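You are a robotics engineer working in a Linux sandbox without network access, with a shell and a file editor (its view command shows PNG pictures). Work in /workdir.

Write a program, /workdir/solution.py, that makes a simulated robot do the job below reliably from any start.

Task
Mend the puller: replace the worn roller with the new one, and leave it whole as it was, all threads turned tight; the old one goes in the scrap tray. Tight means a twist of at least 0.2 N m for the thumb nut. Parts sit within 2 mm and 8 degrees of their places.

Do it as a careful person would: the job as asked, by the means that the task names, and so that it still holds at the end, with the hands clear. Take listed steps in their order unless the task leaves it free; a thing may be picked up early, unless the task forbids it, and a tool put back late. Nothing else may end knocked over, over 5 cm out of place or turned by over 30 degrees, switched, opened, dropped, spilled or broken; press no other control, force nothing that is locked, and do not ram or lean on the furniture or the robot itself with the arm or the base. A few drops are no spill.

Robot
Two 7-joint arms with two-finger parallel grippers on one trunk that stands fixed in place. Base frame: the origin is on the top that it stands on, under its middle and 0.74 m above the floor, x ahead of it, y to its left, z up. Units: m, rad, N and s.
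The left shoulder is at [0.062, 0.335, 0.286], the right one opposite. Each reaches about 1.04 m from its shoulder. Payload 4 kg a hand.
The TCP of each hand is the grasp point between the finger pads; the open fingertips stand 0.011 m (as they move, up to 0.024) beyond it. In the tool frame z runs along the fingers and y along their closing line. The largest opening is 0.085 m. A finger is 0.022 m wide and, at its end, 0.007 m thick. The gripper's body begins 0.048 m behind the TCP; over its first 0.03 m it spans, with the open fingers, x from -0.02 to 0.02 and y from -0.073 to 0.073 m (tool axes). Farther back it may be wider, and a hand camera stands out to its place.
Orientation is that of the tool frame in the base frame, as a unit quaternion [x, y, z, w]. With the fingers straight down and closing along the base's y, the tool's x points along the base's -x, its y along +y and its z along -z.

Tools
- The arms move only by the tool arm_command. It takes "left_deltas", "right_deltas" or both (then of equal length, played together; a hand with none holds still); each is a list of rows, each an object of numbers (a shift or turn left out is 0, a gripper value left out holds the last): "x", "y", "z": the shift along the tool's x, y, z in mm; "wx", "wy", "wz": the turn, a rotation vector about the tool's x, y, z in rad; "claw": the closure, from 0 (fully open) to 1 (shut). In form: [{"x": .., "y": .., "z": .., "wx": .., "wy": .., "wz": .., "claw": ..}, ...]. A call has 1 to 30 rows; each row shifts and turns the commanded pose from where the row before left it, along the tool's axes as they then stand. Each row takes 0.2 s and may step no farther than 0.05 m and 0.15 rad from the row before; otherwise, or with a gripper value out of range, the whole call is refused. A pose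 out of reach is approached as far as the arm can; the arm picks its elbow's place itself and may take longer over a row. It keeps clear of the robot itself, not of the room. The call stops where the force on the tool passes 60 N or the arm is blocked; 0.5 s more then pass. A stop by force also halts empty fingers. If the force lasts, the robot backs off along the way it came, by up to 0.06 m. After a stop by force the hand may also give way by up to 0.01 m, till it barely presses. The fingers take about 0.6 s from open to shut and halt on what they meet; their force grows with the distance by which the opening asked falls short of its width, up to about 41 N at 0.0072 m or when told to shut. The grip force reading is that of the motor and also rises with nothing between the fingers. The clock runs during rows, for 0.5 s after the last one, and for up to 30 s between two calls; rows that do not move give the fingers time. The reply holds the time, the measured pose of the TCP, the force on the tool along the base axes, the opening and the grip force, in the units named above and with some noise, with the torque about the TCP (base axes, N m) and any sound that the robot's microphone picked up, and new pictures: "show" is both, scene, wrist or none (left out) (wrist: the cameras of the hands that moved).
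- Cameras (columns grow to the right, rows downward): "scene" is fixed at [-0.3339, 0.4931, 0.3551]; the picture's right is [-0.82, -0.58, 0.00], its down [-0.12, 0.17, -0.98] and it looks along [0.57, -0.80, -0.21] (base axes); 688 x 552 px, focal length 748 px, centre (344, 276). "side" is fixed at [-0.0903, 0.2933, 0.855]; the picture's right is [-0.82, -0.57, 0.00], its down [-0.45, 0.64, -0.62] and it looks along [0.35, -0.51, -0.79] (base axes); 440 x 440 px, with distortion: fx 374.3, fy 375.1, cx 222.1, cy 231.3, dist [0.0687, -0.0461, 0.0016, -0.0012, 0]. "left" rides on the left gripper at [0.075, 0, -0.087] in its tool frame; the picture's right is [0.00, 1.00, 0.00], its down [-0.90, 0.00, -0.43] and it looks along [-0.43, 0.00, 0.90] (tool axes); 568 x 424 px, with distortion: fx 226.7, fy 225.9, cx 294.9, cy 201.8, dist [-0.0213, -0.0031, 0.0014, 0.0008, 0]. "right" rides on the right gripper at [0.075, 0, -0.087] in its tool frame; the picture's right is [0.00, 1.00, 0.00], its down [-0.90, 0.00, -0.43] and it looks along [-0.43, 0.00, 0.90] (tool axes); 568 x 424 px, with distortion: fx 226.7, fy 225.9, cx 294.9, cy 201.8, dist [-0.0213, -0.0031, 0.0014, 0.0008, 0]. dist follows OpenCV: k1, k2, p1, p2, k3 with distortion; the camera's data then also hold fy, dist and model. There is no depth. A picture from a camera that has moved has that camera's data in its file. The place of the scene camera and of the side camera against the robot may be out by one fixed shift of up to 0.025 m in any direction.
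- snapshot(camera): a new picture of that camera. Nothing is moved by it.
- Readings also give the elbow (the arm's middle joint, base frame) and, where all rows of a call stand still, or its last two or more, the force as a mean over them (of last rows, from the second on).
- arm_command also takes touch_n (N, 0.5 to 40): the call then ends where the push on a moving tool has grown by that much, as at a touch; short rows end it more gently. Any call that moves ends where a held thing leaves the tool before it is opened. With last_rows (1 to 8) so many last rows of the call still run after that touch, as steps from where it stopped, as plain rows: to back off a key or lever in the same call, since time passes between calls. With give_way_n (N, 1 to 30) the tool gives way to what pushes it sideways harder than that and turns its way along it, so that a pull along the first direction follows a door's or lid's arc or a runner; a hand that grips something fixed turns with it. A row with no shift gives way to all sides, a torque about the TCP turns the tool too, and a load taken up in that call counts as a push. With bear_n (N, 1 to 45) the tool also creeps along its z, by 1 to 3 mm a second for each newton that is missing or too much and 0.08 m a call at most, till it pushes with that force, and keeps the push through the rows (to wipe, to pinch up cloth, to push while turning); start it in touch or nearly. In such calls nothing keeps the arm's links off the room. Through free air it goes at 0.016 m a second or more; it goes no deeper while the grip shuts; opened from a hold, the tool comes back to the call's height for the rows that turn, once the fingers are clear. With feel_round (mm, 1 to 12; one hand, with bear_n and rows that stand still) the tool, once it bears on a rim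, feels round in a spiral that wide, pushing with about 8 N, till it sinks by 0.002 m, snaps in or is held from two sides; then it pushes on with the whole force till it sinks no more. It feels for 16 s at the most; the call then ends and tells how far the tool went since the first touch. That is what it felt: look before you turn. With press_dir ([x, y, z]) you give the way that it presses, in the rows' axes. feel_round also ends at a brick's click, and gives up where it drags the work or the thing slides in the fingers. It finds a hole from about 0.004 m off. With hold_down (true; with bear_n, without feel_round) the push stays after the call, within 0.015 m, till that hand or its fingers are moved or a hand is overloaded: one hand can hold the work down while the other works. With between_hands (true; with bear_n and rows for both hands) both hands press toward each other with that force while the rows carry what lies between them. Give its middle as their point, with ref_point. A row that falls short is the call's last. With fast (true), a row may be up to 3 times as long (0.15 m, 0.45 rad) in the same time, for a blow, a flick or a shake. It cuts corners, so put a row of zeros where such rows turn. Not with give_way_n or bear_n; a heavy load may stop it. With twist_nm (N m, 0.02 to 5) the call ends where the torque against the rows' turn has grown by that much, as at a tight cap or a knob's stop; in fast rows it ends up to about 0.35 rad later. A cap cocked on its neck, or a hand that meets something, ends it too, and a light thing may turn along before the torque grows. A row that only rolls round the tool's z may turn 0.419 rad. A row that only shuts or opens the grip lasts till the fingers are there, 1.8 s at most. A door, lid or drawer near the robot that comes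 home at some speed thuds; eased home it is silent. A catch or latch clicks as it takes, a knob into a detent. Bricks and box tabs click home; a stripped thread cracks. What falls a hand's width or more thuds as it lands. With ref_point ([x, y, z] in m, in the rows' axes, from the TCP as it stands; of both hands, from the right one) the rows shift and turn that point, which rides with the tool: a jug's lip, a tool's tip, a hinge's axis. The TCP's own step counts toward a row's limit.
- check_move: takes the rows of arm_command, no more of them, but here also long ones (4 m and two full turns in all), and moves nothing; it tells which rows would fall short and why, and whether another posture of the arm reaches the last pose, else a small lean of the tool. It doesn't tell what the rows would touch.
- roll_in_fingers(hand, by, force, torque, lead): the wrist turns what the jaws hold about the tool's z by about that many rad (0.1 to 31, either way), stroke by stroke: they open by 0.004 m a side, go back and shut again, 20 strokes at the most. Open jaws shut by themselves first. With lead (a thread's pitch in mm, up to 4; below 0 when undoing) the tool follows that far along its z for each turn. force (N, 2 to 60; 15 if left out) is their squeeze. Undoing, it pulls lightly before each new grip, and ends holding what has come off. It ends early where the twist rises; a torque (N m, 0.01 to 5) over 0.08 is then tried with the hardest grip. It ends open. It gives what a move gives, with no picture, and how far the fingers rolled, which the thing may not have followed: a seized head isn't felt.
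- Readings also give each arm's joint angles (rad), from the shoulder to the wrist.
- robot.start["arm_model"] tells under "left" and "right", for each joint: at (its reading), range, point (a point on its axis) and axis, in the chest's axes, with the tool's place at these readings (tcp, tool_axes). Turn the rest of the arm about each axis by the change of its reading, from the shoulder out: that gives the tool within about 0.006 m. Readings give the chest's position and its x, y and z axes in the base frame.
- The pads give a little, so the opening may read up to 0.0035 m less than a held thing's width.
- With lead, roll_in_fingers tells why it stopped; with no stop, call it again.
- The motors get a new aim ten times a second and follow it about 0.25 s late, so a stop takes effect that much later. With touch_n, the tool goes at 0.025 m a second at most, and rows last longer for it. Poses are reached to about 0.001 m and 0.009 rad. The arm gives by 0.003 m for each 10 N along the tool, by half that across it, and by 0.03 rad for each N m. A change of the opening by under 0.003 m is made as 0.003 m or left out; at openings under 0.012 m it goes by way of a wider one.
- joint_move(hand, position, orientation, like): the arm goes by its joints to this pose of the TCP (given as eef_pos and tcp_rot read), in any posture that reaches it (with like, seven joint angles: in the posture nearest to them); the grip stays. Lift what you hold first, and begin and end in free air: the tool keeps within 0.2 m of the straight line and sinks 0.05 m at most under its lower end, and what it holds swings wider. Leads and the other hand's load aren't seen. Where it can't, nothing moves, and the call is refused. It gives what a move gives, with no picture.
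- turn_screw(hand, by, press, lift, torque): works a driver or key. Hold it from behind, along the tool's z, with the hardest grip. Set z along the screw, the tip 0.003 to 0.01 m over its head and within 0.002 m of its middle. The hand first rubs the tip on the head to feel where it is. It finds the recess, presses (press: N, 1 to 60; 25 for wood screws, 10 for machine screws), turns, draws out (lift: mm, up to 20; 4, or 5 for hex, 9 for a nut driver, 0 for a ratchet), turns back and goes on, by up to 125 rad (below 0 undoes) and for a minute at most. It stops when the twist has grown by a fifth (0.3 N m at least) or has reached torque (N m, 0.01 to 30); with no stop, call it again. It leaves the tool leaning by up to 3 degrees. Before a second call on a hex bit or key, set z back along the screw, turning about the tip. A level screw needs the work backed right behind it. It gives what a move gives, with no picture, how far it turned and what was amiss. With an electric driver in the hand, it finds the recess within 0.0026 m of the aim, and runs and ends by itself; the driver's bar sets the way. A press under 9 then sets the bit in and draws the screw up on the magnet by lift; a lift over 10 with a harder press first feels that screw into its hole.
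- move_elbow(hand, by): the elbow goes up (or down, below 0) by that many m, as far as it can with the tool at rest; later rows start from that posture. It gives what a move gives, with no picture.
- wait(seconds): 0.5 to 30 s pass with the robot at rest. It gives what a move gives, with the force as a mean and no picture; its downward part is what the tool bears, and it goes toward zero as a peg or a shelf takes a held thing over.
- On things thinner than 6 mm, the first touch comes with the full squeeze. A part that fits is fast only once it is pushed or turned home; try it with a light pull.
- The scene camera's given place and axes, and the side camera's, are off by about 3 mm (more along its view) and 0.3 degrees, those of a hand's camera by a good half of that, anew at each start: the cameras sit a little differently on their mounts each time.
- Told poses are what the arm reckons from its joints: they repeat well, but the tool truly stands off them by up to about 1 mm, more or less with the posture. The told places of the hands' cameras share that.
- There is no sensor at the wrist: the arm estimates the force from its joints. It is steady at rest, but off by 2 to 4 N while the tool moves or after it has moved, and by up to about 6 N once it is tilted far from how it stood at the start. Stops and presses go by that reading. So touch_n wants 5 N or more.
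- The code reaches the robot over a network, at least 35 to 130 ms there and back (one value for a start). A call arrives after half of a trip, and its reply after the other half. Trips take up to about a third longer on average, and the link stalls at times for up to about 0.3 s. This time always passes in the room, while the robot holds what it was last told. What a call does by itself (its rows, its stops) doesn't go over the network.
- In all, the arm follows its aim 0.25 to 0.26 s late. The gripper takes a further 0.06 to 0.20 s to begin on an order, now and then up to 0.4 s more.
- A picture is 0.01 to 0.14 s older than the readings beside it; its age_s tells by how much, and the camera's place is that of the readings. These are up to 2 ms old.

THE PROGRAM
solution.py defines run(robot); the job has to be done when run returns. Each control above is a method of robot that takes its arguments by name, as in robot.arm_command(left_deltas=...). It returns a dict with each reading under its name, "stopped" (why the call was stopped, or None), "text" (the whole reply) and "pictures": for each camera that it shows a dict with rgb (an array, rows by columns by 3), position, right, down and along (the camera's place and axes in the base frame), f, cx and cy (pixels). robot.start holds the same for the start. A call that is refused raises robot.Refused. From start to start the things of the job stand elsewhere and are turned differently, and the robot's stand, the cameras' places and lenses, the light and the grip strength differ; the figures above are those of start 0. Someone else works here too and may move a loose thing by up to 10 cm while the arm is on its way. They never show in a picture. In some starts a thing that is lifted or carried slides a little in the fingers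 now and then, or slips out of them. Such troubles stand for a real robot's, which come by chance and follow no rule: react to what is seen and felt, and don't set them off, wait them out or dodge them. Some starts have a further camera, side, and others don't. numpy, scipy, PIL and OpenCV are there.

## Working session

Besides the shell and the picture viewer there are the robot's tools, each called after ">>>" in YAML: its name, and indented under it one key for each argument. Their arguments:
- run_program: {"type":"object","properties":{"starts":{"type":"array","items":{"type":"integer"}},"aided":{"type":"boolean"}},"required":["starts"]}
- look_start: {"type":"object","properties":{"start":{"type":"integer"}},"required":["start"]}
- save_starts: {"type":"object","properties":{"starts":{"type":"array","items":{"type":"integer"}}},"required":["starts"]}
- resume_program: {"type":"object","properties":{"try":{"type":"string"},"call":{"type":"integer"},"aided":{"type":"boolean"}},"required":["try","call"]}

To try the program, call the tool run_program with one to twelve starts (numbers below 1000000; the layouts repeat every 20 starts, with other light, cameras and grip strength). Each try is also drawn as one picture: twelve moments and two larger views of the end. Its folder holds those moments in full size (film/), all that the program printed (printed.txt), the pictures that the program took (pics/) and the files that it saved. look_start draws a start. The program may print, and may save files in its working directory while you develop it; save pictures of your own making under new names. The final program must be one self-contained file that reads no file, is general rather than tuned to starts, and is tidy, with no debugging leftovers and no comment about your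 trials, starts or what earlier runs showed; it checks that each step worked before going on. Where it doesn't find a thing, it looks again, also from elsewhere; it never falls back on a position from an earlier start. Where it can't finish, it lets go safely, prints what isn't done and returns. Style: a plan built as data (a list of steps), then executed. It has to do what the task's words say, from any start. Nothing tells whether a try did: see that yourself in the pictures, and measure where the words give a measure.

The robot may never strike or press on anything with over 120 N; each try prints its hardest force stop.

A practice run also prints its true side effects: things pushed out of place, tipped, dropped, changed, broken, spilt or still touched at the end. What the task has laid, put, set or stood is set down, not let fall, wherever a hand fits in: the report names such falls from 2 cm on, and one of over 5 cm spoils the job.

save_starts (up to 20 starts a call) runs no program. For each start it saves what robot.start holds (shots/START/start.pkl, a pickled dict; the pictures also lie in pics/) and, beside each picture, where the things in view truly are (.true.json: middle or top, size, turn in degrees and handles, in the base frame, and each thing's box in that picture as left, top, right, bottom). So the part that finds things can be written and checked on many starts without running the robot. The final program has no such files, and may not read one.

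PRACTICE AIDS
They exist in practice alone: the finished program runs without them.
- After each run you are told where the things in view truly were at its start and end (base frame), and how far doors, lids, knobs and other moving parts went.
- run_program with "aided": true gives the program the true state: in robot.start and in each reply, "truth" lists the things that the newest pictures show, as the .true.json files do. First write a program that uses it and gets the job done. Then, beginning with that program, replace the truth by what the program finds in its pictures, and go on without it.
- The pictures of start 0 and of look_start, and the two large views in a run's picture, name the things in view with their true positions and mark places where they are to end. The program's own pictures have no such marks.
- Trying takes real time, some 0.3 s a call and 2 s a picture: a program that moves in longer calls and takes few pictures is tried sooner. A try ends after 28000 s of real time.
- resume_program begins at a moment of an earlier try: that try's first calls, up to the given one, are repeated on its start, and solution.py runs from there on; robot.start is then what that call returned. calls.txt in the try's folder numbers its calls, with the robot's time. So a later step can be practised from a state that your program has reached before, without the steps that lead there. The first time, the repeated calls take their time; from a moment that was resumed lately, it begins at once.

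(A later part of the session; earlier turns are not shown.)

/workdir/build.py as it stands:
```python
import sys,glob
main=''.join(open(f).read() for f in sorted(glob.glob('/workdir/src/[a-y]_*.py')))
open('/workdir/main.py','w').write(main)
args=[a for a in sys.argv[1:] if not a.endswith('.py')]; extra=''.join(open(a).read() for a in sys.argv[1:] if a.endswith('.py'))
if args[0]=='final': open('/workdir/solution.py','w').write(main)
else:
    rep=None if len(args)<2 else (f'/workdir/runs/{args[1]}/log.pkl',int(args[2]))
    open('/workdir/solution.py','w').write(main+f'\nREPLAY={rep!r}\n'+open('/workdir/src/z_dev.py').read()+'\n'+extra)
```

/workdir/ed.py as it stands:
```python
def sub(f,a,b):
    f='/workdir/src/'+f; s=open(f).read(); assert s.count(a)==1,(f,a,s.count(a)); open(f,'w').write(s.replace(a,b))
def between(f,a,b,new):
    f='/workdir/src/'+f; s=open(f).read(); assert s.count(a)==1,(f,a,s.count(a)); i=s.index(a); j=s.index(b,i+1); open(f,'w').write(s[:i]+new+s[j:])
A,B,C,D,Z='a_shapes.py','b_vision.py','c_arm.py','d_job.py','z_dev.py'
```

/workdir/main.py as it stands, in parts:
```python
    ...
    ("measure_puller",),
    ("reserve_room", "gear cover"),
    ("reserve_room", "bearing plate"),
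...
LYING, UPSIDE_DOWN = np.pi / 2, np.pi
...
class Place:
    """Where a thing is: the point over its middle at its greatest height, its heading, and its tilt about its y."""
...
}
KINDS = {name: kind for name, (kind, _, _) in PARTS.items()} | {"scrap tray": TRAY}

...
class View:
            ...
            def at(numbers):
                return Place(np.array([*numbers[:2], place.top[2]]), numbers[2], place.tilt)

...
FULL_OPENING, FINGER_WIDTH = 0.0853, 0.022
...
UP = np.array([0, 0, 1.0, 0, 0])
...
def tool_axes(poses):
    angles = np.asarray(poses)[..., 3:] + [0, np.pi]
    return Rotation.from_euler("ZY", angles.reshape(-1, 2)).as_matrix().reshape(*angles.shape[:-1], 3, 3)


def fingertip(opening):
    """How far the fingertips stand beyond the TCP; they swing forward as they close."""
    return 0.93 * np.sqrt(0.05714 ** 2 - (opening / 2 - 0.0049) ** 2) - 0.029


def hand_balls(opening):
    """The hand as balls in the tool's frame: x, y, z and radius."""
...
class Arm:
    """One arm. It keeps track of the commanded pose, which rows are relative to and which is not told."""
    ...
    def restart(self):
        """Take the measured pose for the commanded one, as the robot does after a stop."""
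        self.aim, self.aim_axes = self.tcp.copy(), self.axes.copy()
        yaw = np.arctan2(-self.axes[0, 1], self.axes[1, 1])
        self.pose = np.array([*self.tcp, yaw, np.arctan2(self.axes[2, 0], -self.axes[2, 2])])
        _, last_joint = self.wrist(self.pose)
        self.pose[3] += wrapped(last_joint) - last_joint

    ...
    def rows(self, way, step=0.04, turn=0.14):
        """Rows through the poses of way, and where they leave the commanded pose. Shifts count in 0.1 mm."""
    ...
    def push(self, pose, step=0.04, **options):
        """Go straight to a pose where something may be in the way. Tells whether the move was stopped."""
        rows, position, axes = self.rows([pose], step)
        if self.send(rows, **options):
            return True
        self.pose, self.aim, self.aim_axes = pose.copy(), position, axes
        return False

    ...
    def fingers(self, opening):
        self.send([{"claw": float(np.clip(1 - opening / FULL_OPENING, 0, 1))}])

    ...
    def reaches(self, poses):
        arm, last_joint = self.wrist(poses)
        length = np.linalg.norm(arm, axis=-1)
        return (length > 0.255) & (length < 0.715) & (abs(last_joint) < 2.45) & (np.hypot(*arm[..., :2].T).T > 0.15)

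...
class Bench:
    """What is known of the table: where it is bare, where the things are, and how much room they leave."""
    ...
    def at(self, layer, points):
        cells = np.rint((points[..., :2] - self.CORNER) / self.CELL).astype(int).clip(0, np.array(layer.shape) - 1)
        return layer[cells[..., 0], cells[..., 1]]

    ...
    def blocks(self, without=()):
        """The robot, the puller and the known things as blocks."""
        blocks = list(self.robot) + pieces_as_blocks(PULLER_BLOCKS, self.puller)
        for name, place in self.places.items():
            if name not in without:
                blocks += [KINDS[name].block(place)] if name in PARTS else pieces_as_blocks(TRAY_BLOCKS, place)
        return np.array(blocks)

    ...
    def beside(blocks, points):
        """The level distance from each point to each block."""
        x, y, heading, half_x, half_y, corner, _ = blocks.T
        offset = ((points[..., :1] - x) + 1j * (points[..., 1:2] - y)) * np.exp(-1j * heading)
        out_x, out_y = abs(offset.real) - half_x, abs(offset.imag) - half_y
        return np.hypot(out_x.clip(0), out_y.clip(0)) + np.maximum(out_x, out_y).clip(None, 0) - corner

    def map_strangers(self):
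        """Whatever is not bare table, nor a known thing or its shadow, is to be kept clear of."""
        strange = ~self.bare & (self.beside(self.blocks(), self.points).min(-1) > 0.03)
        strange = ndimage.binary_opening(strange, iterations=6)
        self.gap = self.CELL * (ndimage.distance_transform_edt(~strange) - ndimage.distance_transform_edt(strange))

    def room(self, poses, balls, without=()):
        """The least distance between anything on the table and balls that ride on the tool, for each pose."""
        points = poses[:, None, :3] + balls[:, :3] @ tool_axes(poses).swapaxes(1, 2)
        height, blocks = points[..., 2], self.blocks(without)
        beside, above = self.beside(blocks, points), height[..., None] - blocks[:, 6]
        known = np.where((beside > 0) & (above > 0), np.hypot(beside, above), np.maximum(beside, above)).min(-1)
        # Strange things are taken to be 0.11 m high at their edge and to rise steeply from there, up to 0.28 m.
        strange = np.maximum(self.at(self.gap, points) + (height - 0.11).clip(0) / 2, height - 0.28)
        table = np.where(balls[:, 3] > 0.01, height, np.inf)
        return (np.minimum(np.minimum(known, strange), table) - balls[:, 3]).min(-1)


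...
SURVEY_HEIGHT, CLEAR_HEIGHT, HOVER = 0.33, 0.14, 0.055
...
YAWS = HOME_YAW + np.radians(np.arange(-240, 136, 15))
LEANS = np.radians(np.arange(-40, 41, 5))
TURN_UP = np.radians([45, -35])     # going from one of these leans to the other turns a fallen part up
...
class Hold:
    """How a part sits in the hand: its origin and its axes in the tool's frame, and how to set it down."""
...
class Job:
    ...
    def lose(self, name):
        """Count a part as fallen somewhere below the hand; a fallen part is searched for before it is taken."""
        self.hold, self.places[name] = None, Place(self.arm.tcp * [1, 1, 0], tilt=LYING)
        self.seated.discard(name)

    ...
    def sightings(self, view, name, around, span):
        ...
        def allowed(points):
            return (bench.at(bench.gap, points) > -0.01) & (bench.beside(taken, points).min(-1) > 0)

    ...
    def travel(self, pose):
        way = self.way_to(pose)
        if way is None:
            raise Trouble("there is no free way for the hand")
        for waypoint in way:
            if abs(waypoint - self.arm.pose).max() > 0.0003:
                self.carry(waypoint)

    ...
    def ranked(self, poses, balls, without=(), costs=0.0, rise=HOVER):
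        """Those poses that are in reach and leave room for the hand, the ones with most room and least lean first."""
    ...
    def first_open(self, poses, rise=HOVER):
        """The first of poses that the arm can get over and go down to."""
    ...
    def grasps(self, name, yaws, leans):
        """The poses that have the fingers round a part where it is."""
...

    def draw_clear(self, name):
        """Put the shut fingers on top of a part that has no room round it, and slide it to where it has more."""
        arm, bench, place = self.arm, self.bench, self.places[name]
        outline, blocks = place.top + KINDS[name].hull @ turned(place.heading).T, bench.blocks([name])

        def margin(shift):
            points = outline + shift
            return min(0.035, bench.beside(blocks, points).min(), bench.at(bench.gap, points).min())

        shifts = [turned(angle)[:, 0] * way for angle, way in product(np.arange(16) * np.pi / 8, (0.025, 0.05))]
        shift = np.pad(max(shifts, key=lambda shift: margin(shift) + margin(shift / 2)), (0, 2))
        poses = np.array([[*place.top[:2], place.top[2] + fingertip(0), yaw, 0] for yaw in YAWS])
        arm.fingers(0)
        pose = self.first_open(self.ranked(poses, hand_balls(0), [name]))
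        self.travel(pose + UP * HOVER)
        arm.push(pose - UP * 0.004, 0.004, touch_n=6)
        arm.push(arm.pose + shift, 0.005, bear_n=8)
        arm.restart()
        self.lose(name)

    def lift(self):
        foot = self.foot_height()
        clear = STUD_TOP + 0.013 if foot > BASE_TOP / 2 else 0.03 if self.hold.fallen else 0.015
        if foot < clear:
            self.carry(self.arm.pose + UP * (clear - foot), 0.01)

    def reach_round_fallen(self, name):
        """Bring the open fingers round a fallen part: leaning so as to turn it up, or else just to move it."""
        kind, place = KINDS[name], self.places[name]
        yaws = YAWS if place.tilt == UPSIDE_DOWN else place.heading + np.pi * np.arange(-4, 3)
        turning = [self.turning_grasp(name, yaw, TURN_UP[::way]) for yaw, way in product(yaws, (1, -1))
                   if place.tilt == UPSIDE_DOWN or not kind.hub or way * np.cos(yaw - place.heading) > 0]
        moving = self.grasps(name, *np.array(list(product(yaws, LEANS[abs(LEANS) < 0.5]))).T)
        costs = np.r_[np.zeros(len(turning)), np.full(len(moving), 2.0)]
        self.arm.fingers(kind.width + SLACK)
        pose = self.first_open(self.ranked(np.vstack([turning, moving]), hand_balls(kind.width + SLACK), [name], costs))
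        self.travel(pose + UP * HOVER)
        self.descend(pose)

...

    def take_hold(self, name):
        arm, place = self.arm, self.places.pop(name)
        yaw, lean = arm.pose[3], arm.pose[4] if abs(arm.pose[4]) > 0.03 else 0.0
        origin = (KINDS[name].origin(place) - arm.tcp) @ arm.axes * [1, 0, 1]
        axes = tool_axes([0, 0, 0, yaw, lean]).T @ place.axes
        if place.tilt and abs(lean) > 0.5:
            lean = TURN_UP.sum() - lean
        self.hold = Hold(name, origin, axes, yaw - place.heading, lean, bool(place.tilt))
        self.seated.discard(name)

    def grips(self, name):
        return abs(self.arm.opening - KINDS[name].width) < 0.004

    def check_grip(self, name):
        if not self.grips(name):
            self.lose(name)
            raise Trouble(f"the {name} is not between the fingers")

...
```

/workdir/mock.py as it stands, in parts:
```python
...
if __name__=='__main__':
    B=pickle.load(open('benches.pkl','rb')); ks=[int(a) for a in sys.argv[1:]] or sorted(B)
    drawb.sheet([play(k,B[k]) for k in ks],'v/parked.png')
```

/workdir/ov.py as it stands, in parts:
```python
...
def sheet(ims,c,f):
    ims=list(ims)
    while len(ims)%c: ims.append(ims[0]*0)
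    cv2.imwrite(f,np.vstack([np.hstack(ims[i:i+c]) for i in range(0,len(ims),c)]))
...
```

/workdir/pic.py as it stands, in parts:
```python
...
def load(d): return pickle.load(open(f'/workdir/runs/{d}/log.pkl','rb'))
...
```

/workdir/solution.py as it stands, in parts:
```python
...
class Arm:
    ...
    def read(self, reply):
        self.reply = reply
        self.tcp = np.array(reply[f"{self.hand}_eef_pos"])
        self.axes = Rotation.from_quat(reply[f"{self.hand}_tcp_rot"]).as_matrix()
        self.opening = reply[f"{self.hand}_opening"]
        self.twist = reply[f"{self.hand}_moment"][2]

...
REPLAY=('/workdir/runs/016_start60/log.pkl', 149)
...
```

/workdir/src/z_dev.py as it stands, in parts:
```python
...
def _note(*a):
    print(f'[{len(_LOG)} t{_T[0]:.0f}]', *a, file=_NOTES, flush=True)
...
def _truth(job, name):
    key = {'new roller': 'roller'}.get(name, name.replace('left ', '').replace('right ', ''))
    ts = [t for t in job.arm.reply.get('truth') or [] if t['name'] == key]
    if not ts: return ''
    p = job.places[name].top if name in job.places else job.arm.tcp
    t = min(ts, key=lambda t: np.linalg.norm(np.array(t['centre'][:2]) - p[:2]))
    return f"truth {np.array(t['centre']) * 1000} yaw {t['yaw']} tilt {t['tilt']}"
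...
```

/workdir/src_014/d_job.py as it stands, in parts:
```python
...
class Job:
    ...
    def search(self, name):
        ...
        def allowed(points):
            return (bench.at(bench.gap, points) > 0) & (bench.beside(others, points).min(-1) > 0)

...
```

```bash
cd /workdir && cat > t_map.py <<'E'
import pickle,numpy as np,cv2,main as M,drawb,sys
B=pickle.load(open('benches.pkl','rb')); ims=[]
for k in [int(a) for a in sys.argv[1:]] or sorted(B):
    v=B[k]; t=v['truth']; b=M.Bench(np.array([0.062,-0.335,0.286]),np.array([0.062,0.335,0.286])); b.bare=v['bare'].copy()
    b.puller=M.Place(np.array([*t['gear cover']['centre'][:2],0]),0)
    b.places['new roller']=M.Place(np.array([*t['roller']['centre'][:2],0.03]))
    b.places['scrap tray']=M.Place(np.array([*t['scrap tray']['centre'][:2],0.028]),np.radians(t['scrap tray']['yaw']+90))
    b.map_strangers()
    im=np.zeros(b.bare.shape+(3,),np.uint8); im[b.gap>0]=(110,110,110); im[b.bare]=(200,200,200)
    d=b.beside(b.blocks(),b.points).min(-1); im[d<0]=(200,100,0)
    for n,x in t.items():
        if 'leaflet' in n:
            dd=b.beside(np.array([[*x['centre'][:2],np.radians(x['yaw']),0.21,0.0965,0,0]]),b.points)[...,0]; im[abs(dd)<0.002]=(0,0,255)
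    im=np.ascontiguousarray(im[::-1,::-1]); cv2.putText(im,str(k),(4,14),0,0.5,(0,255,255)); ims.append(im)
drawb.sheet(ims,'v/map.png',4)
E
python3 t_map.py 0 1 3 5 6 11 15 17
```

```text
Traceback (most recent call last):
  File "/workdir/t_map.py", line 4, in <module>
    v=B[k]; t=v['truth']; b=M.Bench(np.array([0.062,-0.335,0.286]),np.array([0.062,0.335,0.286])); b.bare=v['bare'].copy()
      ~^^^
KeyError: 17
```

View /workdir/v/map.png

```text
The path /workdir/v/map.png does not exist. Please provide a valid path.
```

```bash
cd /workdir && python3 -c "
import pickle;print(sorted(pickle.load(open('benches.pkl','rb'))))" && python3 t_map.py 0 1 3 5 6 11 15 16
```

```text
[0, 1, 2, 3, 4, 5, 6, 7, 8, 9, 10, 11, 12, 14, 15, 16]
```

View /workdir/v/map.png

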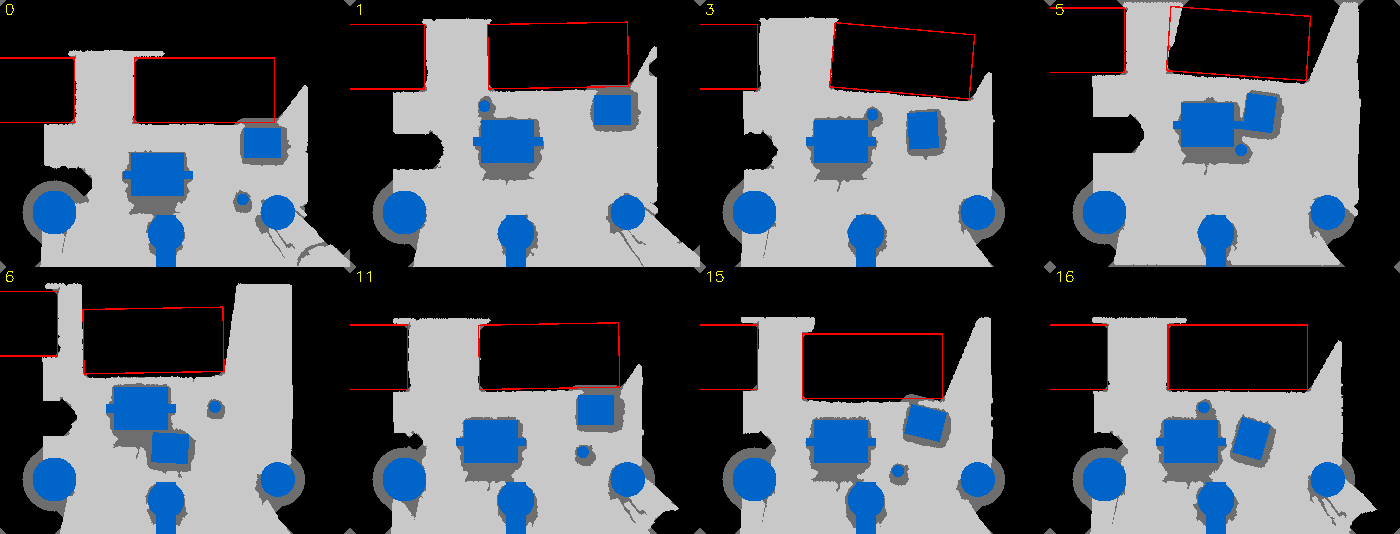

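```bash
cd /workdir && cat > /tmp/e.py <<'E'
import sys; sys.path.insert(0,'/workdir')
from ed import *
between(C,"        # Strange things are taken","        table = np.where",'''        # Strange things are taken to be 0.28 m high, and from 0.11 m up to lean away from the robot as leaflets do.
        nearer = points - (height[..., None] - 0.11).clip(0) * [0.5, 0, 0]
        strange = np.max([self.at(self.gap, points), self.at(self.gap, nearer), height - 0.28], axis=0)
''')
sub(D,"(bench.at(bench.gap, points) > -0.01)","(bench.at(bench.gap, points) > 0)")
between(D,"    def draw_clear(self, name):","    def lift(self):",'''    def draw_clear(self, name):
        """Put the shut fingers on top of a part that has no room round it, and slide it to where it has more."""
        arm, bench, kind, place = self.arm, self.bench, KINDS[name], self.places[name]
        outline, blocks = kind.origin(place) + kind.hull @ place.axes.T, bench.blocks([name])
        poses = np.array([[*place.top[:2], place.top[2] + fingertip(0), yaw, 0] for yaw in YAWS])
        arm.fingers(0)
        pose = self.first_open(self.ranked(poses, hand_balls(0), [name]))

        def margin(shift):
            points, way = outline + shift[:3], np.linspace(pose, pose + shift, 6)
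            if not arm.reaches(way).all() or bench.room(way, hand_balls(0), [name]).min() < 0:
                return -np.inf
            return min(0.035, bench.beside(blocks, points).min(), bench.at(bench.gap, points).min())

        shifts = [way * np.array([np.cos(angle), np.sin(angle), 0, 0, 0])
                  for angle, way in product(np.arange(16) * np.pi / 8, (0.025, 0.05))]
        shift = max(shifts, key=lambda shift: margin(shift) + margin(shift / 2))
        if margin(shift) > -np.inf:
            self.travel(pose + UP * HOVER)
            if arm.push(pose - UP * 0.004, 0.004, touch_n=6) and not arm.push(arm.pose - UP * 0.003):
                arm.push(arm.pose + shift, 0.004, touch_n=20)
            self.lose(name)

''')
sub(D,'''        moving = self.grasps(name, *np.array(list(product(yaws, LEANS[abs(LEANS) < 0.5]))).T)
''','''        if place.tilt == LYING:
            yaws = np.r_[yaws, yaws + np.pi / 2]
        moving = self.grasps(name, *np.array(list(product(yaws, LEANS[abs(LEANS) < 0.5]))).T)
''')
between(D,"    def take_hold(self, name):","    def check_grip",'''    def take_hold(self, name):
        arm, kind, place = self.arm, KINDS[name], self.places.pop(name)
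        yaw, lean = arm.pose[3], arm.pose[4] if abs(arm.pose[4]) > 0.03 else 0.0
        axes = tool_axes([0, 0, 0, yaw, lean]).T @ place.axes
        origin = (kind.origin(place) - arm.tcp) @ arm.axes
        origin[1] = axes[1, 2] * kind.height / 2
        if place.tilt and abs(lean) > 0.5:
            lean = TURN_UP.sum() - lean
        self.hold = Hold(name, origin, axes, yaw - place.heading, lean, bool(place.tilt))
        self.seated.discard(name)

    def grips(self, name):
        """Whether the opening fits the part; one that lies on its side may be held by its ends."""
        kind, fallen = KINDS[name], self.hold.fallen if self.hold else self.places[name].tilt
        return any(abs(self.arm.opening - size) < 0.004 for size in (kind.width, kind.height if fallen else -1))

''')
E
python3 /tmp/e.py && cat > exp/slips.py <<'E'
_rng = np.random.default_rng(int(_tm.time() * 1000) % 2**31 + _os.getpid())
_P = 0.3; _slip = {}
_take0 = Job.take_hold
def _take1(job, name):
    _take0(job, name); _slip.clear()
    if _rng.random() < _P and len(_LOG) >= (REPLAY[1] if REPLAY else 0): _slip.update(t=job.arm.reply['t'] + _rng.uniform(1.0, 6.5), job=job, name=name)
Job.take_hold = _take1
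_send0 = Arm.send
def _send1(arm, rows, **options):
    job = _slip.get('job')
    if job and job.hold and job.hold.name == _slip['name'] and any(abs(r.get(a, 0)) > 0.5 for r in rows for a in 'xyz'):
        k = int((_slip['t'] - arm.reply['t']) / 0.2) - 3
        if k < min(len(rows), 27):
            k = max(k, 0); rows = [dict(r) for r in rows[:k + 3]]
            rows[k]['claw'] = 1 - (arm.opening + 0.008) / FULL_OPENING
            name = _slip['name']; _slip.clear()
            _send0(arm, rows, **options); _send0(arm, [{'claw': 1.0}])
            _note('SLIP', name, arm.tcp * 1000, 'op', arm.opening)
            arm.reply = dict(arm.reply, stopped='slip'); arm.restart()
            return True
    return _send0(arm, rows, **options)
Arm.send = _send1
E
python3 build.py dev exp/slips.py && timeout 550 python3 mock.py 0 5 6 11 15 16
```

```text
0 ok 4s choices [2202, 1610, 443, 354, 834, 442, 429, 357, 258, 1093] roller [[-90.0, 0.0], [-45.0, 10.0], [-90.0, -30.0], [-45.0, -30.0], [-15.0, 0.0]] zmax 0.16
5 ok 8s choices [6792, 3945, 2120, 2048, 5506, 2142, 2131, 2045, 1807, 3067] roller [[-90.0, 0.0], [-90.0, 0.0], [-105.0, 0.0]] zmax 0.16
6 ok 5s choices [3556, 2355, 1157, 1069, 1700, 1135, 1091, 1002, 939, 2005] roller [[-90.0, 0.0], [-45.0, 0.0], [-90.0, 0.0]] zmax 0.16
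11 ok 4s choices [3017, 1222, 906, 827, 2377, 809, 767, 653, 451, 940] roller [[-90.0, 0.0], [-30.0, 5.0], [-90.0, -20.0], [-45.0, -20.0], [-15.0, 0.0]] zmax 0.16
15 ok 4s choices [646, 304, 205, 158, 348, 110, 106, 68, 17, 6] roller [[-90.0, 0.0], [-105.0, -5.0], [-105.0, -5.0], [-180.0, -5.0], [-195.0, 0.0]] zmax 0.23
16 ok 3s choices [1618, 430, 270, 258, 870, 254, 235, 210, 46, 338] roller [[-90.0, 0.0], [-90.0, 0.0], [-15.0, 0.0]] zmax 0.16
```

```bash
cd /workdir && cat >> src/z_dev.py <<'E'
import builtins as _bi
def print(*a, **k):
    text = ' '.join(map(str, a))
    if 'file' in k: _bi.print(*a, **k)
    elif text.startswith(('The puller', 'Not done', 'CRASH')): _bi.print(text[:60] if text[0] != 'C' else text)
E
python3 build.py dev exp/slips.py && python3 - <<'E'
import re
s=open('/workdir/solution.py').read(); compile(s,'s','exec'); print(len(s))
E
```

```text
75847
```

>>> run_program:
  starts: [100,101,102,103,104,105,106,107,108,109,110,111]
  aided: true

```text
start 100: the program ran to its end; ended at 399 s after 206 calls; force stops 0; side effects: none; picture: runs/019_start100/film.png
truly, at the start (base frame, m): roller middle [0.101, -0.23, 0.015], turned -30.0 degrees; knurled wheel middle [0.14, 0.008, 0.029], turned -90.0 degrees; bearing plate middle [0.14, 0.025, 0.049], turned -90.0 degrees; large gear middle [0.14, 0.04, 0.058], turned -90.0 degrees; small gear middle [0.14, 0.008, 0.058], turned -90.0 degrees; gear cover middle [0.14, 0.025, 0.071], turned -90.0 degrees; spacer middle [0.14, -0.035, 0.06], turned -90.0 degrees; thumb nut middle [0.14, 0.085, 0.082], turned -90.0 degrees; thumb nut middle [0.14, -0.035, 0.082], turned -90.0 degrees; worn roller middle [0.14, 0.04, 0.029], turned -90.0 degrees; scrap top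 [0.27, -0.29, 0.004], turned -90.0 degrees; elastic puller leaflet middle [0.429, -0.115, 0.133], turned -90.0 degrees; scrap tray middle [0.27, -0.29, 0.014], turned -90.0 degrees
truly, at the end (base frame, m): roller middle [0.101, -0.23, 0.015], turned -30.0 degrees; knurled wheel middle [0.14, 0.008, 0.029], turned -90.0 degrees; bearing plate middle [0.14, 0.025, 0.049], turned -90.0 degrees; large gear middle [0.14, 0.04, 0.058], turned -90.0 degrees; small gear middle [0.14, 0.008, 0.058], turned -90.0 degrees; gear cover middle [0.14, 0.025, 0.071], turned -90.0 degrees; spacer middle [0.14, -0.035, 0.06], turned -90.0 degrees; thumb nut middle [0.177, 0.066, 0.022], turned 0.0 degrees; thumb nut middle [0.233, -0.091, 0.008], turned 53.0 degrees; worn roller middle [0.14, 0.04, 0.029], turned -90.0 degrees; scrap top [0.27, -0.29, 0.004], turned -90.0 degrees; elastic puller leaflet middle [0.429, -0.115, 0.133], turned -90.0 degrees; tension unit leaflet middle [0.429, 0.485, 0.133], turned -90.0 degrees; scrap tray middle [0.27, -0.29, 0.014], turned -90.0 degrees
Not done: take_off left thumb nut; take_off gear cover; take

start 101: the program ran to its end; ended at 795 s after 531 calls; force stops 0; side effects: none; picture: runs/019_start101/film.png
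truly, at the start (base frame, m): roller middle [0.381, 0.095, 0.015], turned -44.0 degrees; knurled wheel middle [0.24, 0.008, 0.029], turned -90.0 degrees; bearing plate middle [0.24, 0.025, 0.049], turned -90.0 degrees; large gear middle [0.24, 0.04, 0.058], turned -90.0 degrees; small gear middle [0.24, 0.008, 0.058], turned -90.0 degrees; gear cover middle [0.24, 0.025, 0.071], turned -90.0 degrees; spacer middle [0.24, 0.085, 0.06], turned -90.0 degrees; spacer middle [0.24, -0.035, 0.06], turned -90.0 degrees; thumb nut middle [0.24, 0.085, 0.082], turned -90.0 degrees; thumb nut middle [0.24, -0.035, 0.082], turned -90.0 degrees; worn roller middle [0.24, 0.04, 0.029], turned -90.0 degrees; scrap top [0.37, -0.29, 0.004], turned -90.0 degrees; elastic puller leaflet middle [0.533, -0.126, 0.133], turned -89.0 degrees; scrap tray middle [0.37, -0.29, 0.014], turned -90.0 degrees; tension unit leaflet middle [0.529, 0.485, 0.133], turned -90.0 degrees
truly, at the end (base frame, m): roller middle [0.381, 0.095, 0.015], turned -44.0 degrees; knurled wheel middle [0.24, 0.008, 0.029], turned -90.0 degrees; bearing plate middle [0.239, 0.025, 0.049], turned -90.0 degrees; large gear middle [0.24, 0.04, 0.058], turned -90.0 degrees; small gear middle [0.24, 0.008, 0.058], turned -90.0 degrees; gear cover middle [0.239, 0.025, 0.071], turned -90.0 degrees; spacer middle [0.24, 0.085, 0.06], turned -90.0 degrees; spacer middle [0.24, -0.035, 0.06], turned -90.0 degrees; thumb nut middle [0.272, 0.038, 0.027], turned 72.0 degrees; thumb nut middle [0.215, -0.091, 0.008], turned 166.0 degrees; worn roller middle [0.24, 0.04, 0.029], turned -90.0 degrees; scrap top [0.37, -0.29, 0.004], turned -90.0 degrees; tension unit leaflet middle [0.529, 0.485, 0.133], turned -90.0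 degrees; elastic puller leaflet middle [0.533, -0.126, 0.133], turned -89.0 degrees; scrap tray middle [0.37, -0.29, 0.014], turned -90.0 degrees
Not done: take_off left thumb nut; take_off gear cover; take

start 102: the program ran to its end; ended at 1164 s after 818 calls; force stops 0; side effects: none; picture: runs/019_start102/film.png
truly, at the start (base frame, m): roller middle [0.186, -0.106, 0.015], turned 42.0 degrees; knurled wheel middle [0.19, 0.008, 0.029], turned -90.0 degrees; bearing plate middle [0.19, 0.025, 0.049], turned -90.0 degrees; large gear middle [0.19, 0.04, 0.058], turned -90.0 degrees; small gear middle [0.19, 0.008, 0.058], turned -90.0 degrees; gear cover middle [0.19, 0.025, 0.071], turned -90.0 degrees; spacer middle [0.19, 0.085, 0.06], turned -90.0 degrees; thumb nut middle [0.19, 0.085, 0.082], turned -90.0 degrees; thumb nut middle [0.19, -0.035, 0.082], turned -90.0 degrees; worn roller middle [0.19, 0.04, 0.029], turned -90.0 degrees; scrap top [0.32, -0.29, 0.004], turned -90.0 degrees; elastic puller leaflet middle [0.479, -0.141, 0.133], turned -91.0 degrees; scrap tray middle [0.32, -0.29, 0.014], turned -90.0 degrees; tension unit leaflet middle [0.479, 0.485, 0.133], turned -90.0 degrees
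truly, at the end (base frame, m): 
Not done: put_on left thumb nut; screw_tight left thumb nut;

start 103: the program ran to its end; ended at 1109 s after 848 calls; force stops 0; side effects: none; picture: runs/019_start103/film.png
truly, at the start (base frame, m): roller middle [0.355, -0.019, 0.015], turned -37.0 degrees; knurled wheel middle [0.24, 0.058, 0.029], turned -90.0 degrees; bearing plate middle [0.24, 0.075, 0.049], turned -90.0 degrees; large gear middle [0.24, 0.09, 0.058], turned -90.0 degrees; small gear middle [0.24, 0.058, 0.058], turned -90.0 degrees; gear cover middle [0.24, 0.075, 0.071], turned -90.0 degrees; spacer middle [0.24, 0.135, 0.06], turned -90.0 degrees; thumb nut middle [0.24, 0.135, 0.082], turned -90.0 degrees; thumb nut middle [0.24, 0.015, 0.082], turned -90.0 degrees; worn roller middle [0.24, 0.09, 0.029], turned -90.0 degrees; scrap top [0.308, -0.171, 0.004], turned -177.0 degrees; elastic puller leaflet middle [0.517, -0.108, 0.133], turned -95.0 degrees; scrap tray middle [0.308, -0.171, 0.014], turned -177.0 degrees; tension unit leaflet middle [0.529, 0.535, 0.133], turned -90.0 degrees
truly, at the end (base frame, m): roller middle [0.355, -0.019, 0.015], turned -37.0 degrees; knurled wheel middle [0.24, 0.058, 0.029], turned -90.0 degrees; bearing plate middle [0.395, 0.152, 0.004], turned -90.0 degrees; large gear middle [0.26, -0.082, 0.005], turned -89.0 degrees; small gear middle [0.152, 0.152, 0.005], turned -90.0 degrees; gear cover middle [0.152, 0.045, 0.004], turned -90.0 degrees; spacer middle [0.188, 0.179, 0.007], turned -114.0 degrees; spacer middle [0.305, -0.055, 0.007], turned -90.0 degrees; thumb nut middle [0.216, -0.037, 0.008], turned 56.0 degrees; thumb nut middle [0.333, 0.188, 0.008],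 turned 55.0 degrees; worn roller middle [0.297, -0.171, 0.019], turned -89.0 degrees; scrap top [0.295, -0.17, 0.004], turned -177.0 degrees; scrap tray middle [0.295, -0.17, 0.014], turned -177.0 degrees; tension unit leaflet middle [0.529, 0.535, 0.133], turned -90.0 degrees; elastic puller leaflet middle [0.517, -0.108, 0.133], turned -95.0 degrees
Not done: scrap worn roller; put_on new roller; put_on beari

start 104: the program ran to its end; ended at 1272 s after 897 calls; force stops 0; side effects: none; picture: runs/019_start104/film.png
truly, at the start (base frame, m): roller middle [0.205, -0.077, 0.015], turned 161.0 degrees; knurled wheel middle [0.24, 0.058, 0.029], turned -90.0 degrees; bearing plate middle [0.24, 0.075, 0.049], turned -90.0 degrees; large gear middle [0.24, 0.09, 0.058], turned -90.0 degrees; gear cover middle [0.24, 0.075, 0.071], turned -90.0 degrees; spacer middle [0.24, 0.015, 0.06], turned -90.0 degrees; thumb nut middle [0.24, 0.135, 0.082], turned -90.0 degrees; thumb nut middle [0.24, 0.015, 0.082], turned -90.0 degrees; worn roller middle [0.24, 0.09, 0.029], turned -90.0 degrees; scrap top [0.337, -0.182, 0.004], turned -86.0 degrees; elastic puller leaflet middle [0.518, -0.076, 0.133], turned -86.0 degrees; scrap tray middle [0.337, -0.182, 0.014], turned -86.0 degrees; tension unit leaflet middle [0.529, 0.535, 0.133], turned -90.0 degrees
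truly, at the end (base frame, m): 
Not done: scrap worn roller; put_on new roller; put_on beari

start 105: the program ran to its end; ended at 1512 s after 958 calls; force stops 0; side effects: none; picture: runs/019_start105/film.png
truly, at the start (base frame, m): roller middle [0.249, -0.075, 0.015], turned 0.0 degrees; knurled wheel middle [0.29, 0.008, 0.029], turned -90.0 degrees; bearing plate middle [0.29, 0.025, 0.049], turned -90.0 degrees; large gear middle [0.29, 0.04, 0.058], turned -90.0 degrees; gear cover middle [0.29, 0.025, 0.071], turned -90.0 degrees; spacer middle [0.29, -0.035, 0.06], turned -90.0 degrees; thumb nut middle [0.29, 0.085, 0.082], turned -90.0 degrees; thumb nut middle [0.29, -0.035, 0.082], turned -90.0 degrees; worn roller middle [0.29, 0.04, 0.029], turned -90.0 degrees; scrap top [0.36, -0.131, 0.004], turned -8.0 degrees; elastic puller leaflet middle [0.569, -0.068, 0.133], turned -94.0 degrees; scrap tray middle [0.36, -0.131, 0.014], turned -8.0 degrees; tension unit leaflet middle [0.579, 0.485, 0.133], turned -90.0 degrees
truly, at the end (base frame, m): roller middle [0.29, 0.04, 0.029], turned 15.0 degrees; knurled wheel middle [0.29, 0.008, 0.029], turned -90.0 degrees; bearing plate middle [0.29, 0.024, 0.049], turned -90.0 degrees; large gear middle [0.29, 0.04, 0.058], turned -82.0 degrees; gear cover middle [0.29, 0.025, 0.071], turned -90.0 degrees; spacer middle [0.29, -0.035, 0.06], turned -90.0 degrees; thumb nut middle [0.29, 0.085, 0.082], turned 112.0 degrees; thumb nut middle [0.29, -0.035, 0.082], turned 159.0 degrees; worn roller middle [0.358, -0.128, 0.019], turned -90.0 degrees; scrap top [0.36, -0.131, 0.004], turned -8.0 degrees; scrap tray middle [0.36, -0.131, 0.014], turned -8.0 degrees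; tension unit leaflet middle [0.579, 0.485, 0.133], turned -90.0 degrees; elastic puller leaflet middle [0.569, -0.068, 0.133], turned -94.0 degrees
The puller is mended and the worn roller is in the scrap tra

start 106: the program ran to its end; ended at 1769 s after 1005 calls; force stops 0; side effects: none; picture: runs/019_start106/film.png
truly, at the start (base frame, m): roller middle [0.28, -0.146, 0.015], turned -12.0 degrees; knurled wheel middle [0.24, 0.058, 0.029], turned -90.0 degrees; bearing plate middle [0.24, 0.075, 0.049], turned -90.0 degrees; large gear middle [0.24, 0.09, 0.058], turned -90.0 degrees; small gear middle [0.24, 0.058, 0.058], turned -90.0 degrees; gear cover middle [0.24, 0.075, 0.071], turned -90.0 degrees; spacer middle [0.24, 0.015, 0.06], turned -90.0 degrees; thumb nut middle [0.24, 0.135, 0.082], turned -90.0 degrees; thumb nut middle [0.24, 0.015, 0.082], turned -90.0 degrees; worn roller middle [0.24, 0.09, 0.029], turned -90.0 degrees; scrap top [0.156, -0.012, 0.004], turned -93.0 degrees; elastic puller leaflet middle [0.479, 0.038, 0.133], turned -89.0 degrees; tension unit leaflet middle [0.529, 0.535, 0.133], turned -90.0 degrees; scrap tray middle [0.156, -0.012, 0.014], turned -93.0 degrees
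truly, at the end (base frame, m): roller middle [0.24, 0.09, 0.029], turned -15.0 degrees; knurled wheel middle [0.24, 0.058, 0.029], turned -90.0 degrees; bearing plate middle [0.241, 0.075, 0.049], turned -90.0 degrees; large gear middle [0.24, 0.09, 0.058], turned -15.0 degrees; small gear middle [0.24, 0.058, 0.058], turned -97.0 degrees; gear cover middle [0.24, 0.075, 0.071], turned -90.0 degrees; spacer middle [0.24, 0.015, 0.06], turned -84.0 degrees; thumb nut middle [0.24, 0.135, 0.082], turned 171.0 degrees; thumb nut middle [0.24, 0.015, 0.082], turned 34.0 degrees; worn roller middle [0.156, -0.011, 0.019], turned -47.0 degrees; scrap top [0.156, -0.012, 0.004], turned -93.0 degrees; scrap tray middle [0.156, -0.012, 0.014], turned -93.0 degrees; elastic puller leaflet middle [0.479, 0.038, 0.133], turned -89.0 degrees; tension unit leaflet middle [0.529, 0.535, 0.133], turned -90.0 degrees
The puller is mended and the worn roller is in the scrap tra

start 107: the program ran to its end; ended at 1071 s after 766 calls; force stops 0; side effects: none; picture: runs/019_start107/film.png
truly, at the start (base frame, m): roller middle [0.347, -0.275, 0.015], turned -17.0 degrees; knurled wheel middle [0.29, 0.008, 0.029], turned -90.0 degrees; bearing plate middle [0.29, 0.025, 0.049], turned -90.0 degrees; large gear middle [0.29, 0.04, 0.058], turned -90.0 degrees; small gear middle [0.29, 0.008, 0.058], turned -90.0 degrees; gear cover middle [0.29, 0.025, 0.071], turned -90.0 degrees; spacer middle [0.29, 0.085, 0.06], turned -90.0 degrees; thumb nut middle [0.29, 0.085, 0.082], turned -90.0 degrees; thumb nut middle [0.29, -0.035, 0.082], turned -90.0 degrees; worn roller middle [0.29, 0.04, 0.029], turned -90.0 degrees; scrap top [0.343, -0.174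, 0.004], turned 100.0 degrees; elastic puller leaflet middle [0.579, -0.115, 0.133], turned -90.0 degrees; scrap tray middle [0.343, -0.174, 0.014], turned 100.0 degrees
truly, at the end (base frame, m): roller middle [0.347, -0.275, 0.015], turned -17.0 degrees; knurled wheel middle [0.29, 0.008, 0.029], turned -90.0 degrees; bearing plate middle [0.29, 0.025, 0.049], turned -90.0 degrees; large gear middle [0.29, 0.04, 0.058], turned -90.0 degrees; small gear middle [0.29, 0.008, 0.058], turned -90.0 degrees; gear cover middle [0.29, 0.025, 0.071], turned -90.0 degrees; spacer middle [0.29, 0.085, 0.06], turned -90.0 degrees; thumb nut middle [0.29, 0.085, 0.082], turned -90.0 degrees; thumb nut middle [0.307, 0.012, 0.082], turned 89.0 degrees; worn roller middle [0.29, 0.04, 0.029], turned -90.0 degrees; scrap top [0.343, -0.174, 0.004], turned 100.0 degrees; tension unit leaflet middle [0.579, 0.485, 0.133], turned -90.0 degrees
Not done: take_off right thumb nut; unscrew left thumb nut;

start 108: the program ran to its end; ended at 1308 s after 954 calls; force stops 0; side effects: none; picture: runs/019_start108/film.png
truly, at the start (base frame, m): roller middle [0.408, 0.001, 0.015], turned 173.0 degrees; knurled wheel middle [0.29, 0.008, 0.029], turned -90.0 degrees; bearing plate middle [0.29, 0.025, 0.049], turned -90.0 degrees; large gear middle [0.29, 0.04, 0.058], turned -90.0 degrees; gear cover middle [0.29, 0.025, 0.071], turned -90.0 degrees; spacer middle [0.29, -0.035, 0.06], turned -90.0 degrees; thumb nut middle [0.29, 0.085, 0.082], turned -90.0 degrees; thumb nut middle [0.29, -0.035, 0.082], turned -90.0 degrees; worn roller middle [0.29, 0.04, 0.029], turned -90.0 degrees; scrap top [0.327, -0.177, 0.004], turned -148.0 degrees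; elastic puller leaflet middle [0.569, -0.166, 0.133], turned -91.0 degrees; scrap tray middle [0.327, -0.177, 0.014], turned -148.0 degrees; tension unit leaflet middle [0.579, 0.485, 0.133], turned -90.0 degrees
truly, at the end (base frame, m): roller middle [0.408, 0.001, 0.015], turned 173.0 degrees; knurled wheel middle [0.29, 0.008, 0.029], turned -90.0 degrees; bearing plate middle [0.441, 0.126, 0.004], turned -90.0 degrees; large gear middle [0.233, -0.126, 0.005], turned -90.0 degrees; small gear middle [0.198, 0.099, 0.005], turned -90.0 degrees; gear cover middle [0.197, -0.008, 0.004], turned -90.0 degrees; spacer middle [0.378, -0.091, 0.007], turned -91.0 degrees; spacer middle [0.377, 0.135, 0.007], turned -74.0 degrees; thumb nut middle [0.234, 0.135, 0.008], turned 72.0 degrees; thumb nut middle [0.27, -0.089, 0.008], turned -44.0 degrees; worn roller middle [0.325, -0.178, 0.019], turned -90.0 degrees; scrap top [0.325, -0.18, 0.004], turned -150.0 degrees; scrap tray middle [0.325, -0.18, 0.014], turned -150.0 degrees; tension unit leaflet middle [0.579, 0.485, 0.133], turned -90.0 degrees; elastic puller leaflet middle [0.569, -0.166, 0.133], turned -91.0 degrees
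Not done: scrap worn roller; put_on new roller; put_on beari

start 109: the program ran to its end; ended at 895 s after 629 calls; force stops 0; side effects: none; picture: runs/019_start109/film.png
truly, at the start (base frame, m): roller middle [0.382, -0.074, 0.015], turned -175.0 degrees; knurled wheel middle [0.29, 0.008, 0.029], turned -90.0 degrees; bearing plate middle [0.29, 0.025, 0.049], turned -90.0 degrees; large gear middle [0.29, 0.04, 0.058], turned -90.0 degrees; gear cover middle [0.29, 0.025, 0.071], turned -90.0 degrees; spacer middle [0.29, -0.035, 0.06], turned -90.0 degrees; thumb nut middle [0.29, 0.085, 0.082], turned -90.0 degrees; thumb nut middle [0.29, -0.035, 0.082], turned -90.0 degrees; worn roller middle [0.29, 0.04, 0.029], turned -90.0 degrees; scrap top [0.42, -0.29, 0.004], turned -90.0 degrees; scrap tray middle [0.42, -0.29, 0.014], turned -90.0 degrees; elastic puller leaflet middle [0.585, -0.035, 0.133], turned -91.0 degrees; tension unit leaflet middle [0.579, 0.485, 0.133], turned -90.0 degrees
truly, at the end (base frame, m): 
Not done: scrap worn roller; put_on new roller; put_on beari

start 110: the program ran to its end; ended at 1050 s after 730 calls; force stops 0; side effects: none; picture: runs/019_start110/film.png
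truly, at the start (base frame, m): roller middle [0.433, 0.027, 0.015], turned -52.0 degrees; knurled wheel middle [0.29, 0.058, 0.029], turned -90.0 degrees; bearing plate middle [0.29, 0.075, 0.049], turned -90.0 degrees; gear cover middle [0.29, 0.075, 0.071], turned -90.0 degrees; spacer middle [0.29, 0.015, 0.06], turned -90.0 degrees; thumb nut middle [0.29, 0.135, 0.082], turned -90.0 degrees; thumb nut middle [0.29, 0.015, 0.082], turned -90.0 degrees; worn roller middle [0.29, 0.09, 0.029], turned -90.0 degrees; scrap top [0.324, -0.137, 0.004], turned -80.0 degrees; elastic puller leaflet middle [0.582, -0.031, 0.133], turned -89.0 degrees; scrap tray middle [0.324, -0.137, 0.014], turned -80.0 degrees; tension unit leaflet middle [0.579, 0.535, 0.133], turned -90.0 degrees
truly, at the end (base frame, m): roller middle [0.079, 0.269, 0.017], turned -77.0 degrees; knurled wheel middle [0.29, 0.058, 0.029], turned -90.0 degrees; bearing plate middle [0.431, 0.206, 0.004], turned -90.0 degrees; large gear middle [0.287, 0.206, 0.005], turned -52.0 degrees; small gear middle [0.197, 0.143, 0.005], turned -90.0 degrees; gear cover middle [0.206, 0.035, 0.004], turned -90.0 degrees; spacer middle [0.242, 0.179, 0.007], turned -90.0 degrees; spacer middle [0.377, 0.189, 0.007], turned -90.0 degrees; thumb nut middle [0.269, -0.037, 0.008], turned 104.0 degrees; thumb nut middle [0.377, -0.037, 0.008], turned -160.0 degrees; worn roller middle [0.323, -0.138, 0.019], turned -122.0 degrees; scrap top [0.322, -0.139, 0.004], turned -79.0 degrees; scrap tray middle [0.322, -0.139, 0.014], turned -79.0 degrees; tension unit leaflet middle [0.579, 0.535, 0.133], turned -90.0 degrees; elastic puller leaflet middle [0.582, -0.031, 0.133], turned -89.0 degrees
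Not done: put_on new roller; put_on bearing plate; put_on la

start 111: the program ran to its end; ended at 413 s after 229 calls; force stops 0; side effects: none; picture: runs/019_start111/film.png
truly, at the start (base frame, m): roller middle [0.144, -0.2, 0.015], turned 17.0 degrees; knurled wheel middle [0.14, 0.058, 0.029], turned -90.0 degrees; bearing plate middle [0.14, 0.075, 0.049], turned -90.0 degrees; large gear middle [0.14, 0.09, 0.058], turned -90.0 degrees; small gear middle [0.14, 0.058, 0.058], turned -90.0 degrees; gear cover middle [0.14, 0.075, 0.071], turned -90.0 degrees; spacer middle [0.14, 0.015, 0.06], turned -90.0 degrees; thumb nut middle [0.14, 0.135, 0.082], turned -90.0 degrees; thumb nut middle [0.14, 0.015, 0.082], turned -90.0 degrees; worn roller middle [0.14, 0.09, 0.029], turned -90.0 degrees; scrap top [0.27, -0.24, 0.004], turned -90.0 degrees; elastic puller leaflet middle [0.432, -0.099, 0.133], turned -89.0 degrees; scrap tray middle [0.27, -0.24, 0.014], turned -90.0 degrees; tension unit leaflet middle [0.429, 0.535, 0.133], turned -90.0 degrees
truly, at the end (base frame, m): roller middle [0.144, -0.2, 0.015], turned 17.0 degrees; knurled wheel middle [0.14, 0.058, 0.029], turned -90.0 degrees; bearing plate middle [0.14, 0.075, 0.049], turned -90.0 degrees; large gear middle [0.14, 0.09, 0.058], turned -90.0 degrees; small gear middle [0.14, 0.058, 0.058], turned -90.0 degrees; gear cover middle [0.139, 0.075, 0.071], turned -90.0 degrees; spacer middle [0.14, 0.015, 0.06], turned -90.0 degrees; thumb nut middle [0.178, 0.109, 0.027], turned 88.0 degrees; thumb nut middle [0.233, -0.037, 0.008], turned 55.0 degrees; worn roller middle [0.14, 0.09, 0.029], turned -90.0 degrees; scrap top [0.27, -0.24, 0.004], turned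 -90.0 degrees; elastic puller leaflet middle [0.432, -0.099, 0.133], turned -89.0 degrees; tension unit leaflet middle [0.429, 0.535, 0.133], turned -90.0 degrees; scrap tray middle [0.27, -0.24, 0.014], turned -90.0 degrees
Not done: take_off left thumb nut; take_off gear cover; take
```

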